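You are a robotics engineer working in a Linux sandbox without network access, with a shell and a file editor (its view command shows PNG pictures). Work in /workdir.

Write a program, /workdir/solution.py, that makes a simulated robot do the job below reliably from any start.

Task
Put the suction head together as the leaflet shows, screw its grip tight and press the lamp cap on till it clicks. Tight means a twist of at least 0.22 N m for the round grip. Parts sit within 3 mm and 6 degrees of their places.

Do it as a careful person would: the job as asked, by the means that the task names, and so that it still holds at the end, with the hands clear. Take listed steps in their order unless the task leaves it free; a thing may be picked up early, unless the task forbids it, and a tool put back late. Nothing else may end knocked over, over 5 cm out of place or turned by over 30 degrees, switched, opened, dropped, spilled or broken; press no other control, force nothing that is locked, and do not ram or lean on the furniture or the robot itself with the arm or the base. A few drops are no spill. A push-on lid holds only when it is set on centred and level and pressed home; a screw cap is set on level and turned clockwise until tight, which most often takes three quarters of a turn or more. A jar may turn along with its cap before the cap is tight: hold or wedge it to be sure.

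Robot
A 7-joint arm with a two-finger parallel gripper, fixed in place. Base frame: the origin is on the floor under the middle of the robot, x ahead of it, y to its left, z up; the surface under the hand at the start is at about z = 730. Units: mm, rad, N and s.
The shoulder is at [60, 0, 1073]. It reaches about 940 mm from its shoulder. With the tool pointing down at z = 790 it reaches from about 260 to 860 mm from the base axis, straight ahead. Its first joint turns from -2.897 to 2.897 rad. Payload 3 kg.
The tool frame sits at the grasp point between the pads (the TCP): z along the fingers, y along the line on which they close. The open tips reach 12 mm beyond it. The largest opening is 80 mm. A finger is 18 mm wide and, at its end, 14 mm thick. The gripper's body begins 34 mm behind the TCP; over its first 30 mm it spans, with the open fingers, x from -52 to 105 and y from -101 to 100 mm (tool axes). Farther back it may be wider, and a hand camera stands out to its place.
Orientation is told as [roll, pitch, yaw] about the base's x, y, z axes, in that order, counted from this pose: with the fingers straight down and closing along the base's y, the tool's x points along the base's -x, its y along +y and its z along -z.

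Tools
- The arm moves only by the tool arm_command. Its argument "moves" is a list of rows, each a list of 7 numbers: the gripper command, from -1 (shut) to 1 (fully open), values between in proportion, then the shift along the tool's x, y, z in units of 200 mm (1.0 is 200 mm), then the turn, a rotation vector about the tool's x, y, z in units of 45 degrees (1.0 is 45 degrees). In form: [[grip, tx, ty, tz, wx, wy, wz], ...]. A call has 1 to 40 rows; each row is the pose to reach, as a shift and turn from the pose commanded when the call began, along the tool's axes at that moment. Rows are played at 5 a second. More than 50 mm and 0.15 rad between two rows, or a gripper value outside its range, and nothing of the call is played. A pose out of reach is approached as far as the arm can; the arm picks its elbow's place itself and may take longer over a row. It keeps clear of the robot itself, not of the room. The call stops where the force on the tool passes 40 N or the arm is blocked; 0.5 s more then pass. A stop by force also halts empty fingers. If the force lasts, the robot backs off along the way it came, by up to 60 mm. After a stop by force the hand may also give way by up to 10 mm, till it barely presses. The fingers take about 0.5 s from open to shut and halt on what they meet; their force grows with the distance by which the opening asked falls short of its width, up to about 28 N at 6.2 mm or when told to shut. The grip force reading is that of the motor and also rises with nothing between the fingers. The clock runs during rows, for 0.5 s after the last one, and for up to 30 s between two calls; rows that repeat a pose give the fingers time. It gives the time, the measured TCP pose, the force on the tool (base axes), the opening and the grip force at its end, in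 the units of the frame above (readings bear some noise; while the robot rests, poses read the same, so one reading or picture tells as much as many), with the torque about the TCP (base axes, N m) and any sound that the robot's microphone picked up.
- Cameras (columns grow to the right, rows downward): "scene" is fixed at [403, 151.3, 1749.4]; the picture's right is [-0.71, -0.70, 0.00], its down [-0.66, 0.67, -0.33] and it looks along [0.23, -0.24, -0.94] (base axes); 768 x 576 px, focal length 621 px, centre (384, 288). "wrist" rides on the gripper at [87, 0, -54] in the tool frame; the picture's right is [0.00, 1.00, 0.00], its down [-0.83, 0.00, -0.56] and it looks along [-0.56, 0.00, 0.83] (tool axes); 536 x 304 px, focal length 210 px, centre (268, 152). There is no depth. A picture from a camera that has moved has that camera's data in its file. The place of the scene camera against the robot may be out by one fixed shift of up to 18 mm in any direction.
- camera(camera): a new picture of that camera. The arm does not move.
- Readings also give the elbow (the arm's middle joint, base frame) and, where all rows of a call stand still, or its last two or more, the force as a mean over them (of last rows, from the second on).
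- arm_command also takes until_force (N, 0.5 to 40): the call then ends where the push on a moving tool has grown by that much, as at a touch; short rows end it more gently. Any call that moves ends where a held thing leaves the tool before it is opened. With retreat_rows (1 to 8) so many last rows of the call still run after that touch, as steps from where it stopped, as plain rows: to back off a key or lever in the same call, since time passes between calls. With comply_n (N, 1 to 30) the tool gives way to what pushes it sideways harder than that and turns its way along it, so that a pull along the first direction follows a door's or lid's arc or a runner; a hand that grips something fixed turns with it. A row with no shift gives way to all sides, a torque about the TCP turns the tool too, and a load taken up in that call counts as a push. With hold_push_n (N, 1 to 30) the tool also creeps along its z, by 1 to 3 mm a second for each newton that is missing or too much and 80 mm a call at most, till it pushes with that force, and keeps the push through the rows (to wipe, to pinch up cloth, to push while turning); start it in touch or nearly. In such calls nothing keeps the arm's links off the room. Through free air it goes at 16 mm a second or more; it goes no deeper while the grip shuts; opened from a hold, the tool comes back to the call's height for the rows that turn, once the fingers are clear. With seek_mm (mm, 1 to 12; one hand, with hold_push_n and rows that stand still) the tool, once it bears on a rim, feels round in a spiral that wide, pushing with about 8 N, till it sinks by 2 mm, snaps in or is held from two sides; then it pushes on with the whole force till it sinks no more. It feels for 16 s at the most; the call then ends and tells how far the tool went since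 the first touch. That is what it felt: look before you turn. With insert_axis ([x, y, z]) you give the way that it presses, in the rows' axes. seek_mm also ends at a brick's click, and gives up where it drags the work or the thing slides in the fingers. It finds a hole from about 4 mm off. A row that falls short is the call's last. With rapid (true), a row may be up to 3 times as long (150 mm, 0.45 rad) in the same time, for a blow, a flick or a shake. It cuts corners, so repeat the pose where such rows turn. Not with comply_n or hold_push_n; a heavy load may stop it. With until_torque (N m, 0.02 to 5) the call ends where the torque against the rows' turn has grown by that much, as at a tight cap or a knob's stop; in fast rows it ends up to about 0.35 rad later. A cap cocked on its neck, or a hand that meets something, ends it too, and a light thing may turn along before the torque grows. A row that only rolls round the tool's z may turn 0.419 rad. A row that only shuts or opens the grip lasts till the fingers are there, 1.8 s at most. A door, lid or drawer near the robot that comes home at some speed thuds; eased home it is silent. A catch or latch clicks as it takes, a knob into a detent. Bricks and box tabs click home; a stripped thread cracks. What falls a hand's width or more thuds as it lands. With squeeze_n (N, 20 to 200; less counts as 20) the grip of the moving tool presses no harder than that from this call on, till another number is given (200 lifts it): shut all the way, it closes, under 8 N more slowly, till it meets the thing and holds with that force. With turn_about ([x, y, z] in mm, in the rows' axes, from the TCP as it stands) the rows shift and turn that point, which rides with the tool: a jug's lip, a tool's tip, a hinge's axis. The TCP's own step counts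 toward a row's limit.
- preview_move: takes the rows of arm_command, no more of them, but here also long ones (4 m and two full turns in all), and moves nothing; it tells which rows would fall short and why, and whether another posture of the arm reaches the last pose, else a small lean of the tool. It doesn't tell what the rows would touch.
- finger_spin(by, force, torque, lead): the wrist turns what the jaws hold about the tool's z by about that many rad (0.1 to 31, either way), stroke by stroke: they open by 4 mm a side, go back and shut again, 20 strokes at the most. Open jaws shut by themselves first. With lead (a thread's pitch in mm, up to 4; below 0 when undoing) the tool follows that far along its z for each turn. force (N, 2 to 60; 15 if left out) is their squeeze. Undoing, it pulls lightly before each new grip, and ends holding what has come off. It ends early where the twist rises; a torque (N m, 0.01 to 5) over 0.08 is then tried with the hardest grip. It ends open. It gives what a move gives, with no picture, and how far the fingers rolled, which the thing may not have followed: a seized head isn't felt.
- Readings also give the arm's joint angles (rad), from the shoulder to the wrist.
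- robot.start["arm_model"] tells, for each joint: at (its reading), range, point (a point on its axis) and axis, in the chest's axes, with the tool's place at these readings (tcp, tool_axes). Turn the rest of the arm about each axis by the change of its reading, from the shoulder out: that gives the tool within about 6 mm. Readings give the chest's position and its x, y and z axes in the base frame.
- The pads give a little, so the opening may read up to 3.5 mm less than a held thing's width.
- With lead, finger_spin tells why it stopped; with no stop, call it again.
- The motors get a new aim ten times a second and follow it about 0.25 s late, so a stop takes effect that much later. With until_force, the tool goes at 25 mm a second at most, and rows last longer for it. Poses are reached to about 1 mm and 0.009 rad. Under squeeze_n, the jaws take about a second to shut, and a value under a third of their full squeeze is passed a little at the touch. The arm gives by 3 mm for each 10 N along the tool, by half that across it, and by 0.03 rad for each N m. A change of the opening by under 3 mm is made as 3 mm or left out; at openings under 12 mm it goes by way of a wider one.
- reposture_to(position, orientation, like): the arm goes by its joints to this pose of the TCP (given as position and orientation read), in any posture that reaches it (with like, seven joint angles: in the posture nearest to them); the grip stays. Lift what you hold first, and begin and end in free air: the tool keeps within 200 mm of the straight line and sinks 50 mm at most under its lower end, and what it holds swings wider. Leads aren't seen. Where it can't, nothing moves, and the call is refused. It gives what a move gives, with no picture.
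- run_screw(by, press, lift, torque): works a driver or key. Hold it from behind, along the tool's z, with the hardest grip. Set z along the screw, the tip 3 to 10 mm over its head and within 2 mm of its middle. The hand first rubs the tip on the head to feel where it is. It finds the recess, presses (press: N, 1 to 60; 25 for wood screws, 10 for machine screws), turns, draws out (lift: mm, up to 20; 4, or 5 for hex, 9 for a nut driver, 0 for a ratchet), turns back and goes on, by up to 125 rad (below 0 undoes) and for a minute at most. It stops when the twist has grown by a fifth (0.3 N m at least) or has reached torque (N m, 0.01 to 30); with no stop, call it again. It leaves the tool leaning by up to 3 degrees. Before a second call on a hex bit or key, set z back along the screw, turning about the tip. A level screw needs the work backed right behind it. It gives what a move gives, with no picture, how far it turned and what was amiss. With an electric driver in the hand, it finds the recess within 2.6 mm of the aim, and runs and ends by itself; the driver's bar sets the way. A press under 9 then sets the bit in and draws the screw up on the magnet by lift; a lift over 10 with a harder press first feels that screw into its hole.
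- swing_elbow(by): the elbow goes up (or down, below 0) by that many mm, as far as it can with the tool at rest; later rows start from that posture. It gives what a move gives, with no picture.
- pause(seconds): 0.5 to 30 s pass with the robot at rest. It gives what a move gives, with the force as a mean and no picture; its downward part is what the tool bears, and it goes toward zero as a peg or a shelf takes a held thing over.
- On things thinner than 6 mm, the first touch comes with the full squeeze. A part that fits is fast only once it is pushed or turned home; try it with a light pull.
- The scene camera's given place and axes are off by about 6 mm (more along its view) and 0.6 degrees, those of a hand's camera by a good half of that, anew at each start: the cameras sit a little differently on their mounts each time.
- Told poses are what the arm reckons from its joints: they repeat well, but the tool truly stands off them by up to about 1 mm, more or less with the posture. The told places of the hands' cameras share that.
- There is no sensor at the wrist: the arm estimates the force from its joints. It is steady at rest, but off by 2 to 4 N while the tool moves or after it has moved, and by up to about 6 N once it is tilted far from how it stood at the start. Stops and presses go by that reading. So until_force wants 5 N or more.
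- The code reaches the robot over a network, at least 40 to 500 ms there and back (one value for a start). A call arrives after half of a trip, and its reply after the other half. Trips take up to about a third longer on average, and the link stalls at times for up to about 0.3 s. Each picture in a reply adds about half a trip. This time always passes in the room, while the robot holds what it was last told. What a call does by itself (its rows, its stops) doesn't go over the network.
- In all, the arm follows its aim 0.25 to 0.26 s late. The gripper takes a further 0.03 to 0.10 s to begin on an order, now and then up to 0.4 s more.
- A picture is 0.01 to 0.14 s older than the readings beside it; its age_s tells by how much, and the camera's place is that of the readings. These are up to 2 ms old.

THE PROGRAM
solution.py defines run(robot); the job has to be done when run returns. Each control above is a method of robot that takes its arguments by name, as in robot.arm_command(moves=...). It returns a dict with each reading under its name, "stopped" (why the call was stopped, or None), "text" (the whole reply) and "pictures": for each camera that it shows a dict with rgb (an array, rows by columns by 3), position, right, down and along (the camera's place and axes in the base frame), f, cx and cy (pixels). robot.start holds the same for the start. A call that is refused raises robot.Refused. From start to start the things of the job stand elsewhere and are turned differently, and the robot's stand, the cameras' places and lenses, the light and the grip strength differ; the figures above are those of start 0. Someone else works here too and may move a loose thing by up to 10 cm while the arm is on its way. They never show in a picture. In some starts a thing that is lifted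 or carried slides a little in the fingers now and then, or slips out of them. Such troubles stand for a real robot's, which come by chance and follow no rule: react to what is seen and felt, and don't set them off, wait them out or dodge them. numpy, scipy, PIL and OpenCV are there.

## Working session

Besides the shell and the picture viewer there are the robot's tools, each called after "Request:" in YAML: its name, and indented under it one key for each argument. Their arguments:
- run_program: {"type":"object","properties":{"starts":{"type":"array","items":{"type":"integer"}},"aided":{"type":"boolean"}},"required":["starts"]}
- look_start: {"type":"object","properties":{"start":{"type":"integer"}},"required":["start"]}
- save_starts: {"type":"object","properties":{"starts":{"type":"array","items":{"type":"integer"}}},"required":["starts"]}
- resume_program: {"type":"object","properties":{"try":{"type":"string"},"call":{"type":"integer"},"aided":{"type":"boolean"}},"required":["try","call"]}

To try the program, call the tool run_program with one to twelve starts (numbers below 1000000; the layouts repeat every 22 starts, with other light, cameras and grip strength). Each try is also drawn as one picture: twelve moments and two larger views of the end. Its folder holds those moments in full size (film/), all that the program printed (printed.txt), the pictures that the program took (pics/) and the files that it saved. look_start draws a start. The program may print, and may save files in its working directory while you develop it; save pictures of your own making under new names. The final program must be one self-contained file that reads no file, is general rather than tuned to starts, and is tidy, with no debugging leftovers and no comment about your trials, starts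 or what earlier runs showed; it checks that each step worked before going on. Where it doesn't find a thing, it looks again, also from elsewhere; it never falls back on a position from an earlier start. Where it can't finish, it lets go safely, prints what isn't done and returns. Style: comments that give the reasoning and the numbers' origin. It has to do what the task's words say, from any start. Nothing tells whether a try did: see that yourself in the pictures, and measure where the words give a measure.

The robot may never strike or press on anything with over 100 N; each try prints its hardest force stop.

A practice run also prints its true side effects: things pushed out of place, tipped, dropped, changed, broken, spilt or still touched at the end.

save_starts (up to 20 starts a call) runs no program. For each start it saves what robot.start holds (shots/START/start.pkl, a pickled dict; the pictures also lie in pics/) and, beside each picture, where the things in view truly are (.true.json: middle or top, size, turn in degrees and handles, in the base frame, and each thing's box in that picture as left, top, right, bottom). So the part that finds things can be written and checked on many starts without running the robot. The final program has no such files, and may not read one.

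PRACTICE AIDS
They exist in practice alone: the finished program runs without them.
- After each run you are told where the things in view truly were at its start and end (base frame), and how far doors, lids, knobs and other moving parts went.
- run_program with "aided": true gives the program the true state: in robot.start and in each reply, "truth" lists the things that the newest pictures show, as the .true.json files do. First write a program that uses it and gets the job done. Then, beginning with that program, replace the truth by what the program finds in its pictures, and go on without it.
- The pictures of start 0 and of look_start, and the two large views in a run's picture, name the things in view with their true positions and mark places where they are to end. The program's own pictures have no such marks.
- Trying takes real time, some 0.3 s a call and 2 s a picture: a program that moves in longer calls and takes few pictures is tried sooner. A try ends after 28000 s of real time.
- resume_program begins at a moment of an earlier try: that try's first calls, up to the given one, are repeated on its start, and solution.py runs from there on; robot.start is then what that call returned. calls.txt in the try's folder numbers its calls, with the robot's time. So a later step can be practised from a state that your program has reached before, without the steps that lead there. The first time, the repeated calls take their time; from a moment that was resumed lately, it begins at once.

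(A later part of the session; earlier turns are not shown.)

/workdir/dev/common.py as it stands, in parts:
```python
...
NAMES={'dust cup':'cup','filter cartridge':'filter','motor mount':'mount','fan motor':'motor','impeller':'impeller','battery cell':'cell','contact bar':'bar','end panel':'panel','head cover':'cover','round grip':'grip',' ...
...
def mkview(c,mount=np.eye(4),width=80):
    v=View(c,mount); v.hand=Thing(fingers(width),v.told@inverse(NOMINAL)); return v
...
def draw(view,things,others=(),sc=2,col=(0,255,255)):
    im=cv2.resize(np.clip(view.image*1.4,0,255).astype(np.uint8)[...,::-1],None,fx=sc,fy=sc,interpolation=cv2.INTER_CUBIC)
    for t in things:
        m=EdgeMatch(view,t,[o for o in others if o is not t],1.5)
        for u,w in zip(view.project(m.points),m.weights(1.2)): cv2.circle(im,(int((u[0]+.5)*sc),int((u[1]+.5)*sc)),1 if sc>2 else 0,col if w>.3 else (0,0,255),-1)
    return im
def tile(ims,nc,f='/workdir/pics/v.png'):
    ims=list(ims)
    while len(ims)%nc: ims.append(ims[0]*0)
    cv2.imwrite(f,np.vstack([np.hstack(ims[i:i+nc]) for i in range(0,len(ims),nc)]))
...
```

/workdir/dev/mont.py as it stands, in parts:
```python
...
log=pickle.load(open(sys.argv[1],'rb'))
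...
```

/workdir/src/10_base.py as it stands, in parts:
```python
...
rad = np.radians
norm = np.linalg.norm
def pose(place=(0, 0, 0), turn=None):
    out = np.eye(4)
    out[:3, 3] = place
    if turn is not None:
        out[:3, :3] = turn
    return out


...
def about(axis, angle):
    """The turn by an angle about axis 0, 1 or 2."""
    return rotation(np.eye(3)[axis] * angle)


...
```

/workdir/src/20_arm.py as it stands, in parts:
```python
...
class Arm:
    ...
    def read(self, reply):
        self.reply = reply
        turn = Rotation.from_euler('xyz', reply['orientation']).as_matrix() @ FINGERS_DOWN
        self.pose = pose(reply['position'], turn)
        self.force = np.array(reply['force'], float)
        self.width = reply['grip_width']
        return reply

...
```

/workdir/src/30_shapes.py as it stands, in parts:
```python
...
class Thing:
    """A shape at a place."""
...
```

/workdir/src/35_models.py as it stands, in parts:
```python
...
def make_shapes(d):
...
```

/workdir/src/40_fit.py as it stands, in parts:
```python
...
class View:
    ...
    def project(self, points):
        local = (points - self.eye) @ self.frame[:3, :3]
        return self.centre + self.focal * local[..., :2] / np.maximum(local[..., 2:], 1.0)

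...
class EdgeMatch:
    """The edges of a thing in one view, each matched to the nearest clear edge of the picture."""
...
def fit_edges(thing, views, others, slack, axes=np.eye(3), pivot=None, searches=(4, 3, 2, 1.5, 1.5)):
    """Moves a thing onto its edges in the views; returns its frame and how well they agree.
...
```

```bash
cd /workdir; cat src/30_shapes.py src/35_models.py src/40_fit.py
```

```text
# ----------------------------------------------------------------------------------------------
# Shapes: every thing is a few rods and boxes in its own frame, with the origin under its middle.
# ----------------------------------------------------------------------------------------------

def spread(low, high, gap):
    """Middles of equal steps of about that gap, and the step's length."""
    count = max(1, int(round((high - low) / gap)))
    return low + (np.arange(count) + 0.5) * (high - low) / count, (high - low) / count


def slab(origin, rays, low, high):
    """Where rays enter and leave the space between two planes, as multiples of the rays."""
    rays = np.where(np.abs(rays) < 1e-9, 1e-9, rays)
    a, b = (low - origin) / rays, (high - origin) / rays
    return np.minimum(a, b), np.maximum(a, b)


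class Rod:
    """An upright cylinder. One of no height is a mark on a face, such as a hole's mouth."""

    def __init__(self, radius, z0, z1, colour, x=0.0, top=None):
        self.radius, self.colour, self.top = radius, colour, top or colour
        self.flat = z1 == z0
        z0, z1 = (z0 - 0.1, z1 + 0.1) if self.flat else (z0, z1)
        self.axis = np.array([x, 0.0, 0.0])
        self.low, self.high = np.array([x - radius, -radius, z0]), np.array([x + radius, radius, z1])

    def ring(self, count):
        angles = (np.arange(count) + 0.5) * 2 * np.pi / count
        return np.stack([np.cos(angles), np.sin(angles), 0 * angles], 1)

    def corners(self):
        return np.vstack([self.axis + self.radius * self.ring(16) + z * UP
                          for z in (self.low[2], self.high[2])])

    def faces(self, gap):
        """Yields (points, normals, area for each point, colour)."""
        out = self.ring(max(6, int(2 * np.pi * self.radius / gap)))
        heights, step = spread(self.low[2], self.high[2], gap)
        for z in [] if self.flat else heights:
            yield (self.axis + self.radius * out + z * UP, out,
                   2 * np.pi * self.radius * step / len(out), self.colour)
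        radii, step = spread(0, self.radius, gap)
        for r in radii:
            out = self.ring(max(3, int(2 * np.pi * r / gap)))
            for z, side, colour in ((self.low[2], -1, self.colour), (self.high[2], 1, self.top)):
                yield (self.axis + r * out + z * UP, 0 * out + side * UP,
                       2 * np.pi * r * step / len(out), colour)

    def edges(self, eye, gap):
        """Yields (points, tangents) of the rims and of the outline as seen from the eye."""
        out = self.ring(max(8, int(2 * np.pi * self.radius / gap)))
        for z in [(self.low[2] + self.high[2]) / 2] if self.flat else [self.low[2], self.high[2]]:
            yield self.axis + self.radius * out + z * UP, np.cross(UP, out)
        away = eye[:2] - self.axis[:2]
        if not self.flat and norm(away) > 1.5 * self.radius:
            heights = spread(self.low[2], self.high[2], gap)[0][:, None] * UP
            for side in (1, -1):
                angle = np.arctan2(away[1], away[0]) + side * np.arccos(self.radius / norm(away))
                foot = self.axis + self.radius * np.array([np.cos(angle), np.sin(angle), 0])
                yield foot + heights, 0 * heights + UP

    def distance(self, points):
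        out = np.stack([norm(points[..., :2] - self.axis[:2], axis=-1) - self.radius,
                        np.maximum(self.low[2] - points[..., 2], points[..., 2] - self.high[2])], -1)
        return norm(np.maximum(out, 0), axis=-1) + np.minimum(out.max(-1), 0)

    def crossing(self, origin, rays):
        enter, leave = slab(origin[2], rays[:, 2], self.low[2], self.high[2])
        o, d = origin[:2] - self.axis[:2], rays[:, :2]
        a, b = (d * d).sum(1) + 1e-12, d @ o
        root = np.sqrt(np.maximum(b * b - a * (o @ o - self.radius ** 2), 0))
        return np.maximum(enter, (-b - root) / a), np.minimum(leave, (-b + root) / a)


class Box:
    """A box given by its spans along x, y and z. One of no height is a mark on a face."""

    def __init__(self, xs, ys, zs, colour):
        self.colour = colour
        self.flat = zs[0] == zs[1]
        spans = np.sort([xs, ys, np.add(zs, (-0.1, 0.1)) if self.flat else zs], axis=1).astype(float)
        self.low, self.high = spans[:, 0], spans[:, 1]

    def corners(self):
        return np.array(list(itertools.product(*zip(self.low, self.high))))

    def grid(self, gap, fixed):
        """Points over the axes that are not fixed, and the measure that each stands for."""
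        spans = [([fixed[k]], 1) if k in fixed else spread(self.low[k], self.high[k], gap)
                 for k in range(3)]
        points = np.stack(np.meshgrid(*[s[0] for s in spans]), -1).reshape(-1, 3)
        return points, np.prod([s[1] for s in spans])

    def faces(self, gap):
        for k in [2] if self.flat else range(3):
            for side, bound in ((-1, self.low), (1, self.high)):
                points, area = self.grid(gap, {k: bound[k]})
                yield points, 0 * points + side * np.eye(3)[k], area, self.colour

    def edges(self, eye, gap):
        for k in range(2 if self.flat else 3):
            i, j = [n for n in range(3) if n != k]
            bounds = [(self.low[n], self.high[n]) for n in (i, j)]
            if self.flat:
                bounds[1] = [np.mean(bounds[1])]
            for a, b in itertools.product(*bounds):
                points = self.grid(gap, {i: a, j: b})[0]
                yield points, 0 * points + np.eye(3)[k]

    def distance(self, points):
        out = np.maximum(self.low - points, points - self.high)
        return norm(np.maximum(out, 0), axis=-1) + np.minimum(out.max(-1), 0)

    def crossing(self, origin, rays):
        enter, leave = slab(origin, rays, self.low, self.high)
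        return enter.max(1), leave.min(1)


class Shape:
    def __init__(self, *solids):
        self.solids = solids
        self.corners = np.vstack([s.corners() for s in solids])
        self.low, self.high = self.corners.min(0), self.corners.max(0)
        self.middle, self.reach = (self.low + self.high) / 2, norm(self.high - self.low) / 2
        self.skins = {}

    def skin(self, gap):
        """Points on the outer surface with their normals, areas and colours."""
        if gap not in self.skins:
            rows = [(p, n, np.full(len(p), a), np.full(len(p), COLOUR_INDEX[c]))
                    for s in self.solids for p, n, a, c in s.faces(gap)]
            points, normals, areas, colours = (np.concatenate(r) for r in zip(*rows))
            outer = self.distance(points + 0.05 * normals) > 0
            self.skins[gap] = points[outer], normals[outer], areas[outer], colours[outer]
        return self.skins[gap]

    def distance(self, points):
        return np.min([s.distance(points) for s in self.solids], axis=0)

    def hides(self, eye, points):
        """Which points have a solid between them and the eye (both in the shape's frame)."""
        rays = points - eye
        slack = 0.8 / norm(rays, axis=1)        # a point on the surface does not hide itself
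        hidden = np.zeros(len(points), bool)
        for solid in self.solids:
            if not solid.flat:
                enter, leave = solid.crossing(eye, rays)
                hidden |= np.minimum(leave, 1) - np.maximum(enter, 0) > slack
        return hidden

    def edges(self, eye, gap):
        """The edges that show from the eye: points and tangents."""
        rows = [edge for solid in self.solids for edge in solid.edges(eye, gap)]
        points, tangents = (np.vstack(r) for r in zip(*rows))
        shown = ~self.hides(eye, points)
        return points[shown], tangents[shown]


class Thing:
    """A shape at a place."""

    def __init__(self, shape, frame):
        self.shape, self.frame = shape, frame

    @property
    def middle(self):
        return apply(self.frame, self.shape.middle)

    @property
    def top(self):
        return apply(self.frame, self.shape.corners)[:, 2].max()


# ----------------------------------------------------------------------------------------------
# The kit, measured from the hand camera's pictures
# ----------------------------------------------------------------------------------------------

COLOUR_INDEX = {n: i for i, n in enumerate('board wood mat red blue yellow green orange white grey dark'.split())}
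TABLE_Z, BOARD_Z = 730.0, 738.0

# The chassis: x runs from the cup's end to the cells' end, z counts from the board.
DECK, LEDGE, POST_TOP = 32.0, 24.0, 110.0
CUP_X, MOUNT_X, POST_X, PANEL_X = -87.0, -41.0, -13.0, 118.0
CELL_XS = [8.0 + 21.0 * k for k in range(5)]
CHASSIS = Shape(
    Box((-145, 145), (-55, 55), (0, 7), 'dark'),
    Box((-126, 126), (-33, 33), (7, LEDGE), 'grey'),
    Box((-112, 112), (-25, 25), (LEDGE, DECK), 'grey'),
    Rod(4, DECK, POST_TOP, 'grey', x=POST_X),
    Rod(21.4, DECK, DECK, 'dark', x=CUP_X), Rod(19.4, DECK, DECK, 'dark', x=MOUNT_X),
    *[Rod(9.3, DECK, DECK, 'dark', x=x) for x in CELL_XS],
    *[Box((s * 113.7, s * 122.4), (-29.5, 29.5), (LEDGE, LEDGE), 'dark') for s in (1, -1)])

def make_shapes(d):
    return dict(
    cup=Shape(Rod(d['cup_r'], 0, d['cup_h'], 'blue'), Rod(d['cup_i'], d['cup_h'], d['cup_h'], 'blue')),
    mount=Shape(Rod(d['mount_r'], 0, d['mount_h'], 'red'), Rod(d['mount_i'], d['mount_h'], d['mount_h'], 'red')),
    filter=Shape(Rod(d['filter_r0'], 0, d['filter_z0'], 'dark'), Rod(d['filter_r1'], d['filter_z0'], d['filter_z1'], 'white'), Rod(d['filter_r2'], d['filter_z1'], d['filter_h'], 'dark')),
    motor=Shape(Rod(d['motor_r'], 0, d['motor_z'], 'grey'), Rod(d['motor_s'], d['motor_z'], d['motor_h'], 'grey')),
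    impeller=Shape(Rod(d['impeller_r'], 0, d['impeller_h'], 'yellow'), Rod(d['impeller_i'], d['impeller_h'], d['impeller_h'], 'yellow')),
    cell=Shape(Rod(d['cell_r'], 0, d['cell_z'], 'green'), Rod(d['cell_n'], d['cell_z'], d['cell_h'], 'grey')),
    cap=Shape(Rod(d['cap_r'], 0, d['cap_h'], 'green'), Rod(4, 0, 0, 'green')),
    grip=Shape(Rod(d['grip_r0'], 0, d['grip_z0'], 'orange'), Rod(d['grip_r1'], d['grip_z0'], d['grip_z1'], 'dark'), Rod(d['grip_r2'], d['grip_z1'], d['grip_h'], 'grey')),
    bar=Shape(Box((-d['bar_x'], d['bar_x']), (-d['bar_y'], d['bar_y']), (0, d['bar_h']), 'dark'), Box((-d['bar_sx'], d['bar_sx']), (-d['bar_sy'], d['bar_sy']), (d['bar_h'], d['bar_h']), 'orange')),
    panel=Shape(Box((-d['panel_x'], d['panel_x']), (-d['panel_y'], d['panel_y']), (0, d['panel_h']), 'orange')),
    cover=Shape(Box((-d['cover_x'], d['cover_x']), (-d['cover_y'], d['cover_y']), (0, d['cover_z']), 'grey'), Rod(d['cover_pr'], d['cover_z'], d['cover_h'], 'grey', x=d['cover_px']),
        Rod(d['cover_hr'], d['cover_z'], d['cover_z'], 'dark', x=d['cover_hx']),
        *[Box((d['cover_v0'] + k * d['cover_vp'] - d['cover_vw'], d['cover_v0'] + k * d['cover_vp'] + d['cover_vw']), (-d['cover_vy'], d['cover_vy']), (d['cover_z'], d['cover_z']), 'dark') for k in range(6)]))
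DIMS=dict(cup_r=21,cup_h=42,cup_i=18,mount_r=19,mount_h=28,mount_i=15.5,filter_r0=17.5,filter_z0=3,filter_r1=16.8,filter_z1=45,filter_r2=17.5,filter_h=55,motor_r=15,motor_z=42,motor_s=2.5,motor_h=56,
impeller_r=20,impeller_h=13,impeller_i=3,cell_r=9,cell_z=64,cell_n=4,cell_h=65,cap_r=8,cap_h=13,grip_r0=21,grip_z0=5,grip_r1=18,grip_z1=48,grip_r2=18.5,grip_h=52,bar_x=56,bar_y=13.5,bar_h=13,bar_sx=50,bar_sy=4,
panel_x=4,panel_y=29,panel_h=85,cover_x=112.5,cover_y=29,cover_z=68,cover_pr=3.5,cover_h=75,cover_px=75,cover_hr=5,cover_hx=-13,cover_v0=-97,cover_vp=8,cover_vw=1.3,cover_vy=16)
SHAPES=make_shapes(DIMS)


def fingers(opening):
    """Both cranked fingers in the tool frame: pad, two steps of the crank, and root."""
    steps = [(9, 0, 14, -5, 12), (10, 7, 21, -13, -5), (11, 12, 28, -24, -13), (12, 4, 28, -36, -24)]
    return Shape(*[Box((-x, x), (s * (opening / 2 + y0), s * (opening / 2 + y1)), (z0, z1), 'dark')
                   for x, y0, y1, z0, z1 in steps for s in (1, -1)])


# ----------------------------------------------------------------------------------------------
# Pictures, and the exact fit of a shape to their edges
# ----------------------------------------------------------------------------------------------

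class View:
    """A picture with its camera. The mount's error is a small pose in the camera's own axes."""

    def __init__(self, picture, mount=np.eye(4), hand=None):
        axes = np.stack([picture['right'], picture['down'], picture['along']], 1)
        self.told = pose(picture['position'], Rotation.from_matrix(axes).as_matrix())
        self.frame = self.told @ mount
        self.focal = picture['f']
        self.centre = np.array([picture['cx'], picture['cy']]) - 0.5
        self.image = cv2.GaussianBlur(picture['rgb'].astype(np.float32), (0, 0), 0.7)
        self.size = np.array(self.image.shape[1::-1])
        self.hand = hand                        # the fingers, which show in the hand camera

    @property
    def eye(self):
        return self.frame[:3, 3]

    def project(self, points):
        local = (points - self.eye) @ self.frame[:3, :3]
        return self.centre + self.focal * local[..., :2] / np.maximum(local[..., 2:], 1.0)

    def rays(self, pixels):
        flat = (pixels - self.centre) / self.focal
        return np.concatenate([flat, np.ones_like(flat[..., :1])], -1) @ self.frame[:3, :3].T

    def shows(self, pixels, border=0):
        return ((pixels >= border) & (pixels <= self.size - 1 - border)).all(-1)

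    def sample(self, pixels):
        pixels = pixels.astype(np.float32)
        return cv2.remap(self.image, pixels[..., 0], pixels[..., 1], cv2.INTER_CUBIC,
                         borderMode=cv2.BORDER_REPLICATE)

    def hidden(self, points, things):
        """Which points lie behind one of the things or behind the fingers."""
        out = np.zeros(len(points), bool)
        rays = unit(points - self.eye)
        for thing in [*things, self.hand] if self.hand else things:
            if (norm(np.cross(rays, thing.middle - self.eye), axis=1) < thing.shape.reach).any():
                back = inverse(thing.frame)
                out |= thing.shape.hides(apply(back, self.eye), apply(back, points))
        return out


class EdgeMatch:
    """The edges of a thing in one view, each matched to the nearest clear edge of the picture."""

    def __init__(self, view, thing, others, search):
        depth = max(norm(thing.middle - view.eye), 60)
        gap = max(2.5 * depth / view.focal, thing.shape.reach / 40)
        points, tangents = thing.shape.edges(apply(inverse(thing.frame), view.eye), gap)
        points, tangents = apply(thing.frame, points), tangents @ thing.frame[:3, :3].T
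        pixels = view.project(points)
        along = view.project(points + 0.1 * tangents) - pixels
        keep = view.shows(pixels, 3) & (norm(along, axis=1) > 0.02 * view.focal / depth)
        keep[keep] = ~view.hidden(points[keep], others)
        self.points, pixels, along = points[keep], pixels[keep], unit(along[keep])
        across = along[:, ::-1] * [1, -1]
        self.offset, self.strength = self.search(view, pixels, along, across, search)
        # How far an edge moves across itself in the picture for each mm that its point moves.
        local = (self.points - view.eye) @ view.frame[:3, :3]
        inward = -(across * local[:, :2]).sum(1, keepdims=True) / local[:, 2:]
        self.slope = np.hstack([across, inward]) * view.focal / local[:, 2:] @ view.frame[:3, :3].T

    @staticmethod
    def search(view, pixels, along, across, search):
        if not len(pixels):
            return np.zeros(0), np.zeros(0)
        steps = np.arange(-search - 1, search + 1.01, 0.25)
        line = pixels[:, None] + steps[:, None] * across[:, None]
        colours = sum(view.sample(line + k * along[:, None]) for k in (-1, 0, 1)) / 3
        change = norm(colours[:, 4:] - colours[:, :-4], axis=2)     # over one pixel
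        steps = steps[3:-3]
        left, here, right = change[:, :-2], change[:, 1:-1], change[:, 2:]
        peaks = here * ((here >= left) & (here > right))
        pick = np.arange(len(pixels)), (np.sqrt(peaks) * np.exp(-(steps / search) ** 2)).argmax(1)
        bend = np.minimum(left[pick] - 2 * here[pick] + right[pick], -1e-6)
        between = np.clip((left[pick] - right[pick]) / bend / 2, -0.5, 0.5)
        return steps[pick[1]] + 0.25 * between, peaks[pick]

    def weights(self, scale):
        """Faint edges (grain gives up to 3 grey levels a pixel) and far ones count for little."""
        return np.clip((self.strength - 2.5) / 5, 0, 1) / (1 + (self.offset / scale) ** 2) ** 2

    def rows(self, pivot):
        """The offsets' change with a shift of the thing and with its turn about the pivot."""
        return np.hstack([self.slope, np.cross(self.points - pivot, self.slope)])


def nudged(frame, step, pivot):
    turn = rotation(step[3:])
    return pose(pivot + turn @ (frame[:3, 3] - pivot) + step[:3], turn @ frame[:3, :3])


def fit_edges(thing, views, others, slack, axes=np.eye(3), pivot=None, searches=(4, 3, 2, 1.5, 1.5)):
    """Moves a thing onto its edges in the views; returns its frame and how well they agree.

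    slack: how far it may plausibly be from where it is now, as three shifts (mm) along the
    axes and three turns (degrees) about them, through the pivot. Zero holds it fast.
    """
    pivot = thing.middle if pivot is None else pivot
    basis = np.kron(np.eye(2), axes) * np.r_[slack[:3], rad(slack[3:])]
    moved, amount = Thing(thing.shape, thing.frame), np.zeros(6)
    for search in searches:
        matches = [EdgeMatch(view, moved, others, search) for view in views]
        rows = np.vstack([m.rows(pivot + (basis @ amount)[:3]) for m in matches]) @ basis
        offsets = np.concatenate([m.offset for m in matches])
        weighted = rows.T * np.concatenate([m.weights(0.7 * search) for m in matches])
        amount = amount + np.linalg.solve(weighted @ rows + np.eye(6), weighted @ offsets - amount)
        moved.frame = nudged(thing.frame, basis @ amount, pivot)
    return moved.frame, edge_support(moved, views, others)


def edge_support(thing, views, others):
    """For each edge point that should show, from 0 to 1: whether the pictures have it there."""
    return np.concatenate([EdgeMatch(view, thing, others, 1.5).weights(1.2) for view in views])


def calibrate(chassis, views):
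    """Finds the chassis and the error of the hand camera's mount together, from several sides."""
    mount = np.eye(4)
    firmness = np.diag(np.r_[[1e-3] * 3, 1e9, 1e9, 1, [1e-2] * 3, [1e3] * 3])   # the chassis is level
    for search in (6, 6, 4, 4, 3, 2, 2, 1.5, 1.5):
        normal, right = firmness.copy(), np.zeros(12)
        for view in views:
            match = EdgeMatch(view, chassis, [], search)
            own = -match.rows(view.eye) @ np.kron(np.eye(2), view.frame[:3, :3])
            rows = np.hstack([match.rows(chassis.middle), own])
            weighted = rows.T * match.weights(0.7 * search)
            normal, right = normal + weighted @ rows, right + weighted @ match.offset
        step = np.linalg.solve(normal, right)
        chassis.frame = nudged(chassis.frame, step[:6], chassis.middle)
        mount = mount @ pose(step[6:9], rotation(step[9:]))
        for view in views:
            view.frame = view.told @ mount
    return mount
```

```bash
cd /workdir; cat src/90_collect.py dev/common.py dev/t_cal.py
```

```text
import pickle,time
def project(c,P):
    d=P-c['position']; z=d@c['along']
    return np.stack([c['cx']-.5+c['f']*(d@c['right'])/z,c['cy']-.5+c['f']*(d@c['down'])/z],-1)
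def find_board(c):
    X,Y=np.meshgrid(np.arange(-200,1200,4.),np.arange(-1000,1200,4.))
    uv=project(c,np.stack([X,Y,X*0+738],-1)).astype(np.float32)
    im=cv2.remap(cv2.GaussianBlur(c['rgb'].astype(np.float32),(0,0),1),uv[...,0],uv[...,1],cv2.INTER_LINEAR)+3
    a=np.log(im[...,1]/im[...,0]); b=np.log(im[...,2]/im[...,1])
    m=cv2.morphologyEx(((a>.16)&(a<.5)&(b>-.08)&(b<.2)).astype(np.uint8),cv2.MORPH_OPEN,np.ones((5,5)))
    n,lab,st,_=cv2.connectedComponentsWithStats(m)
    m=np.isin(lab,[i for i in range(1,n) if st[i,4]>300])
    (x,y),(w,h),an=cv2.minAreaRect(np.stack([X[m],Y[m]],1).astype(np.float32))
    if w<h: w,h,an=h,w,an+90
    B=pose([x,y,0],about(2,rad(an)))
    if B[:2,1]@B[:2,3]<0: B=B@pose(turn=about(2,np.pi))
    return B,w,h
EYE=np.array([87,0,-54.]); GAZE=np.array([-.562,0,.827])
def run(robot):
    t0=time.time()
    a=Arm(robot); log=[]
    B,w,h=find_board(robot.start['pictures']['scene']); print(B[:2,3],np.degrees(heading(B)),w,h)
    y0=heading(B)+np.pi/2
    def look(tag,tgt,dist,yaw,tilt,safe=890):
        R=tool_turn(yaw,rad(tilt)); T=pose(np.array(tgt)-R@(GAZE*dist+EYE),R)
        T=at_height(T,max(T[2,3],865))
        st=a.move(*([at_height(a.aim,safe)] if a.aim[2,3]<safe-1 else []),*([at_height(T,safe)] if T[2,3]<safe-1 else []),T)
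        o=robot.camera(camera='wrist'); c=dict(o['pictures']['wrist']); c.update(tag=tag,tool=a.pose,width=a.width,truth=o.get('truth'),B=B); log.append(c)
        if st: print(tag,st,a.reply['text'][:300])
    look('over',apply(B,[0,-20,738]),340,y0,20)
    J=apply(B,[0,-20,770])
    look('cal',J,215,y0,30); look('cal',J,220,y0+rad(75),0); look('cal',J,220,y0-rad(75),0)
    for u,v in [(330,90),(330,-130),(0,-130),(-330,-130),(-330,90),(0,90)]:
        look('survey',apply(B,[u,v,738]),320,y0,15)
    truth={}
    for c in log:
        for t in c['truth']: truth[t['name'],tuple(t['centre'])]=t
    odd=[t for t in truth.values() if t['tilt']]
    rest=[t for t in truth.values() if not t['tilt']]
    rng=np.random.default_rng(int(abs(robot.start['position'][0])*10))
    for t in odd+[rest[i] for i in rng.choice(len(rest),2,replace=False)]:
        az=azimuth(t['centre']); far=norm(np.array(t['centre'])[:2]-[60,0])>760
        for dy in ((-40,40) if far else (-20,160) if t['tilt']>60 else (-20,50)):
            look('close '+t['name'],t['centre'],175,az+rad(dy),-15 if far else 0)
    pickle.dump(log,open('log.pkl','wb'))
    print(robot.preview_move(moves=[[1,0,0,-.5,0,0,0],[1,-3,0,0,0,0,0]]))
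    print('real',time.time()-t0,'sim',a.reply['t'],len(log), time.time())
import glob,json,pickle,re,os,time
from PIL import Image
NAMES={'dust cup':'cup','filter cartridge':'filter','motor mount':'mount','fan motor':'motor','impeller':'impeller','battery cell':'cell','contact bar':'bar','end panel':'panel','head cover':'cover','round grip':'grip','lamp cap':'cap'}
NOMINAL=pose([87,0,-54],np.array([[0,1,0],[-.827,0,-.5622],[-.5622,0,.827]]).T)
def load_pics(run):
    out=[]
    for f in sorted(glob.glob(f'{run}/pics/*_wrist.json'))[1:]:
        c={k:(np.array(v) if isinstance(v,list) else v) for k,v in json.load(open(f)).items()}; c['rgb']=np.array(Image.open(f[:-4]+'png').convert('RGB')); out.append(c)
    return out
def mkview(c,mount=np.eye(4),width=80):
    v=View(c,mount); v.hand=Thing(fingers(width),v.told@inverse(NOMINAL)); return v
def truth(s):
    th={}
    for k in (s%22,s%22+22):
        for cam in ('scene','wrist'):
            f=f'/workdir/shots/{k}/pics/000_{cam}.true.json'
            if os.path.exists(f):
                for t in json.load(open(f))['things']:
                    if t['name'] in NAMES and not any(n==NAMES[t['name']] and norm(np.subtract(c,t['centre']))<5 for n,c in th): th[NAMES[t['name']],tuple(t['centre'])]=t
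    return [(k[0],t) for k,t in th.items()]
def true_chassis(s):
    ps=[t for n,t in truth(s) if n=='panel']; R=about(2,rad(ps[0]['yaw'])); m=np.mean([t['centre'] for t in ps],0)
    return pose([*(m+R@[240,-112,0])[:2],738],R)
def draw(view,things,others=(),sc=2,col=(0,255,255)):
    im=cv2.resize(np.clip(view.image*1.4,0,255).astype(np.uint8)[...,::-1],None,fx=sc,fy=sc,interpolation=cv2.INTER_CUBIC)
    for t in things:
        m=EdgeMatch(view,t,[o for o in others if o is not t],1.5)
        for u,w in zip(view.project(m.points),m.weights(1.2)): cv2.circle(im,(int((u[0]+.5)*sc),int((u[1]+.5)*sc)),1 if sc>2 else 0,col if w>.3 else (0,0,255),-1)
    return im
def tile(ims,nc,f='/workdir/pics/v.png'):
    ims=list(ims)
    while len(ims)%nc: ims.append(ims[0]*0)
    cv2.imwrite(f,np.vstack([np.hstack(ims[i:i+nc]) for i in range(0,len(ims),nc)]))
np.set_printoptions(suppress=True,linewidth=200)
for f in ['src/10_base.py','src/20_arm.py','src/30_shapes.py','src/35_models.py','src/40_fit.py','dev/common.py']: exec(open(f).read())
out={}
for s in [0,1,3,6,8,15,17,18,21,33,35,42]:
    P=load_pics(f'runs/006_start{s}' if s else 'runs/005_start0')
    V=[mkview(c) for c in (P[:4] if s else P[:11])]
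    T=true_chassis(s); ch=Thing(CHASSIS,T.copy()); t=time.time()
    M=calibrate(ch,V); d=inverse(T)@ch.frame
    print(s,d[:3,3].round(2),np.degrees(rotvec(d)).round(2),'mount',M[:3,3].round(2),np.degrees(rotvec(M)).round(2),[edge_support(ch,[v],[]).mean().round(2).item() for v in V[:4]],round(time.time()-t,2))
    for v in V[:4]:
        F,_=fit_edges(ch,[v],[],(3,3,3,0,0,1)); print('    ',(inverse(ch.frame)@F)[:3,3].round(2),end='')
    print(); out[s]=(M,ch.frame)
pickle.dump(out,open('dev/cal.pkl','wb'))
```

View /workdir/start0/pics/000_scene.png

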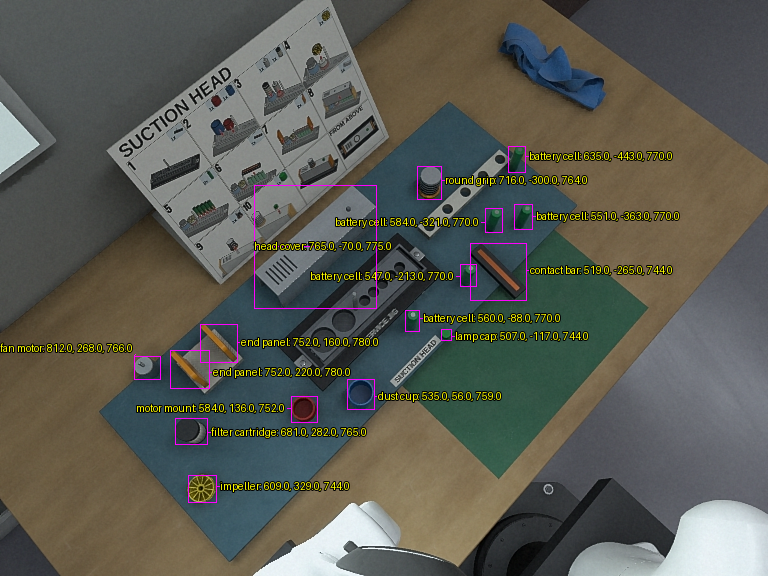

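```bash
cd /workdir; ls pics runs/005_start0 runs/005_start0/pics | head -120; cat dev/mont.py; cat shots/0/pics/000_scene.true.json | head -c 1500; python3 -c "
import pickle
L=pickle.load(open('runs/005_start0/log.pkl','rb'))
print(type(L),len(L))
for c in L: print(c.get('tag'), list(c.keys()) if c is L[0] else '')
"
```

```text
pics:
leaf0.png
m0.png
m1.png
m2.png
m3.png
m4.png
m5.png
v.png
v2.png

runs/005_start0:
calls.txt
film
film.png
log.pkl
pics
printed.txt
solution.py

runs/005_start0/pics:
000_scene.json
000_scene.png
000_wrist.json
000_wrist.png
006_wrist.json
006_wrist.png
010_wrist.json
010_wrist.png
015_wrist.json
015_wrist.png
020_wrist.json
020_wrist.png
024_wrist.json
024_wrist.png
029_wrist.json
029_wrist.png
034_wrist.json
034_wrist.png
039_wrist.json
039_wrist.png
044_wrist.json
044_wrist.png
049_wrist.json
049_wrist.png
054_wrist.json
054_wrist.png
059_wrist.json
059_wrist.png
061_wrist.json
061_wrist.png
066_wrist.json
066_wrist.png
071_wrist.json
071_wrist.png
074_wrist.json
074_wrist.png
078_wrist.json
078_wrist.png
081_wrist.json
081_wrist.png
087_wrist.json
087_wrist.png
092_wrist.json
092_wrist.png
097_wrist.json
097_wrist.png
102_wrist.json
102_wrist.png
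106_wrist.json
106_wrist.png
111_wrist.json
111_wrist.png
116_wrist.json
116_wrist.png
120_wrist.json
120_wrist.png
125_wrist.json
125_wrist.png
130_wrist.json
130_wrist.png
135_wrist.json
135_wrist.png
139_wrist.json
139_wrist.png
144_wrist.json
144_wrist.png
148_wrist.json
148_wrist.png
153_wrist.json
153_wrist.png
157_wrist.json
157_wrist.png
162_wrist.json
162_wrist.png
166_wrist.json
166_wrist.png
170_scene.json
170_scene.png
172_scene.json
172_scene.png
174_scene.json
174_scene.png
175_wrist.json
175_wrist.png
178_scene.json
178_scene.png
import pickle,sys,numpy as np,cv2
log=pickle.load(open(sys.argv[1],'rb'))
sel=sys.argv[3:]
sc=float(sys.argv[2])
ims=[]
for i,c in enumerate(log):
    if c['tag'] in sel or str(i) in sel:
        im=cv2.resize(np.ascontiguousarray(c['rgb'][::-1,::-1,::-1]),None,fx=sc,fy=sc,interpolation=cv2.INTER_CUBIC)
        cv2.putText(im,f"{i} {c['tag']}",(5,20),0,.6,(0,255,255),2); ims.append(im)
nc=max(1,int(1700//ims[0].shape[1]))
while len(ims)%nc: ims.append(ims[0]*0)
cv2.imwrite('pics/v.png',np.vstack([np.hstack(ims[i:i+nc]) for i in range(0,len(ims),nc)]))
{"time_s": 0.0, "things": [{"name": "dust cup", "centre": [535.0, 56.0, 759.0], "size": [42.0, 42.0, 42.0], "yaw": 57.0, "tilt": 0, "foot_top_z": [738.0, 780.0], "box": [347, 379, 374, 409]}, {"name": "filter cartridge", "centre": [681.0, 282.0, 765.0], "size": [35.0, 35.0, 55.0], "yaw": 26.0, "tilt": 0, "foot_top_z": [738.0, 793.0], "box": [175, 418, 207, 444]}, {"name": "motor mount", "centre": [584.0, 136.0, 752.0], "size": [38.0, 38.0, 28.0], "yaw": 156.0, "tilt": 0, "foot_top_z": [738.0, 766.0], "box": [291, 396, 317, 422]}, {"name": "fan motor", "centre": [812.0, 268.0, 766.0], "size": [30.0, 30.0, 56.0], "yaw": 143.0, "tilt": 0, "foot_top_z": [738.0, 794.0], "box": [134, 356,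 160, 379]}, {"name": "impeller", "centre": [609.0, 329.0, 744.0], "size": [40.0, 40.0, 13.0], "yaw": 69.0, "tilt": 0, "foot_top_z": [738.0, 751.0], "box": [188, 475, 216, 502]}, {"name": "battery cell", "centre": [560.0, -88.0, 770.0], "size": [18.0, 18.0, 65.0], "yaw": -90.0, "tilt": 0, "foot_top_z": [738.0, 803.0], "box": [405, 310, 419, 331]}, {"name": "battery cell", "centre": [547.0, -213.0, 770.0], "size": [18.0, 18.0, 65.0], "yaw": 21.0, "tilt": 0, "foot_top_z": [738.0, 803.0], "box": [460, 264, 476, 286]}, {"name": "battery cell", "centre": [551.0, -363.0, 770.0], "size": [18.0, 18.0, 65.0], "yaw": 33.0, "tilt": 0, "foot_top_z": [738.0, 803.0], "box": [514, 204, 532, 229]}, {"name": "battery cell", "centre": [584.0, -321.0, 770.0], "size": [18.0, 18.0, 65.0], "yaw": 39.0, "tilt": 0, "foot_<class 'list'> 41
jig0 ['position', 'right', 'down', 'along', 'f', 'cx', 'cy', 'age_s', 'rgb', 'p', 'R', 'tag', 'truth', 'w']
jig45 
jig90 
jig-45 
jig-90 
jigt 
jigtL 
jigtR 
jigLend 
jigRend 
jigfront 
panels 
panels2 
cover 
cover2 
leaf 
leaf 
leaf 
cup 
cup2 
mount 
mount2 
imp 
imp2 
filt 
filt2 
motor 
motor2 
cell 
cell2 
cap 
cap2 
bar 
bar2 
grip 
grip2 
hand 
hand2 
hand3 
f 
hand4 
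```

```bash
cd /workdir; python3 dev/mont.py runs/005_start0/log.pkl 1.05 cup cup2 mount mount2 imp imp2 filt filt2 motor motor2 cell cell2 cap cap2 bar bar2 grip grip2
```

```text
(no output)
```

View /workdir/pics/v.png

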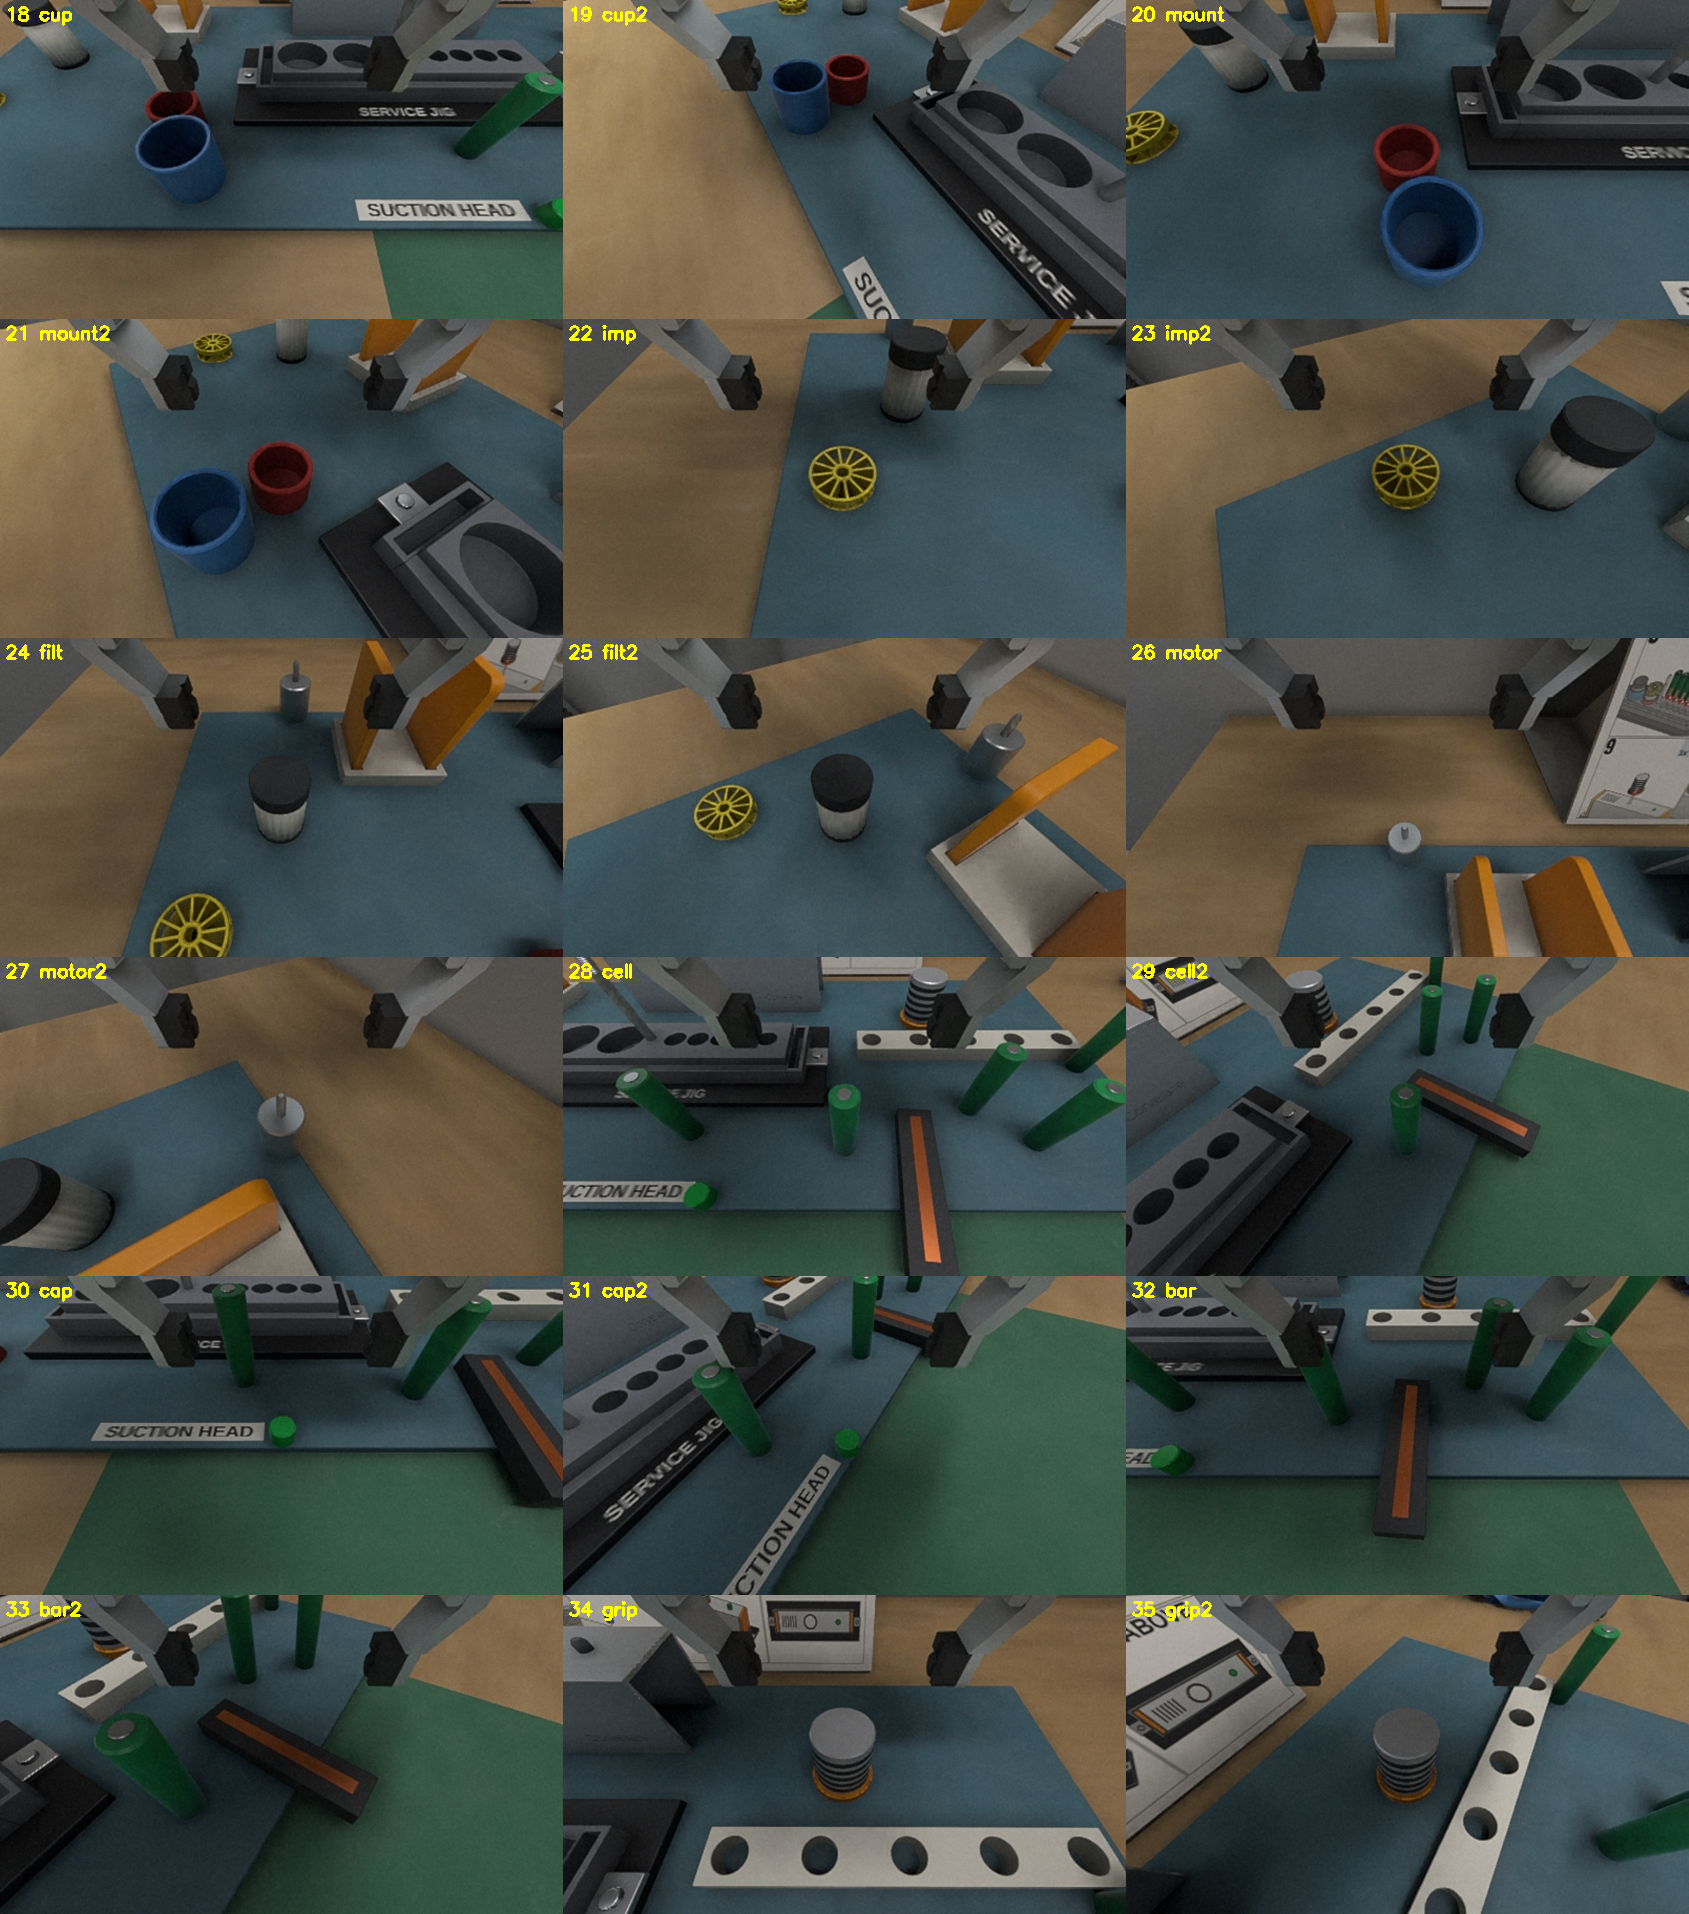

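```bash
cd /workdir; cat > dev/load.py <<'E'
import glob as _g
for f in sorted(_g.glob('/workdir/src/[0-8]*.py'))+['/workdir/dev/common.py']: exec(compile(open(f).read(),f,'exec'))
E
cat > dev/t_dims.py <<'E'
exec(open('dev/load.py').read())
L=pickle.load(open('runs/005_start0/log.pkl','rb')); M,CH=pickle.load(open('dev/cal.pkl','rb'))[0]
V=[mkview(c,M,c['w']) for c in L]
T={}
for c in L:
    for t in c['truth'] or []:
        if t['name'] in NAMES: T.setdefault(c['tag'],[]).append(t)
groups=dict(cup=[18,19,20,21],mount=[19,20,21],impeller=[22,23,24,25],filter=[22,23,24,25],motor=[24,25,26,27],cell=[28,29,32,33],cap=[28,30,31,32],bar=[28,29,32,33],grip=[28,34,35],panel=[11,12,24,25],cover=[13,14,0,5])
def thing(n,idx):
    ts=[t for t in L[idx[0]]['truth'] if NAMES.get(t['name'])==n]
    v=V[idx[0]]; t=min(ts,key=lambda t:norm(v.project(np.array(t['centre']))-v.centre))
    return t,pose([*t['centre'][:2],t['foot_top_z'][0]+1],about(2,rad(t['yaw'])))
def cost(sh,F,vs):
    th=Thing(sh,F); ms=[EdgeMatch(v,th,[],2) for v in vs]
    o=np.concatenate([m.offset for m in ms]); s=np.concatenate([m.strength for m in ms])
    return np.mean(np.clip((s-2.5)/8,0,1)*np.exp(-(o/.8)**2))
D=dict(DIMS); ims=[]
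import sys
for n,idx in groups.items():
    t,F=thing(n,idx); vs=[V[i] for i in idx]; sl=(5,5,1,0,0,3 if n in('bar','panel','cover') else 0)
    sh=make_shapes(D)[n]; F,sup=fit_edges(Thing(sh,F),vs,[],sl,searches=(6,4,3,2,1.5))
    print(n,t['size'],t['centre'],F[:3,3].round(1),sup.mean().round(2))
    for v in vs[:3]:
        u=v.project(Thing(sh,F).middle); r=int(max(sh.reach*v.focal/norm(v.eye-Thing(sh,F).middle)*1.15,20)); sc=max(2,int(150/r)+1)
        im=draw(v,[Thing(sh,F)],sc=sc); im=cv2.getRectSubPix(im,(2*r*sc,2*r*sc),tuple(float(x) for x in (u+.5)*sc)); ims.append(cv2.resize(im,(280,280))[::-1,::-1])
tile(ims,6)
E
python3 dev/t_dims.py
```

```text
Traceback (most recent call last):
  File "/workdir/dev/t_dims.py", line 20, in <module>
    t,F=thing(n,idx); vs=[V[i] for i in idx]; sl=(5,5,1,0,0,3 if n in('bar','panel','cover') else 0)
        ~~~~~^^^^^^^
  File "/workdir/dev/t_dims.py", line 10, in thing
    ts=[t for t in L[idx[0]]['truth'] if NAMES.get(t['name'])==n]
                   ~~~~~~~~~^^^^^^^^^
TypeError: 'NoneType' object is not iterable
```

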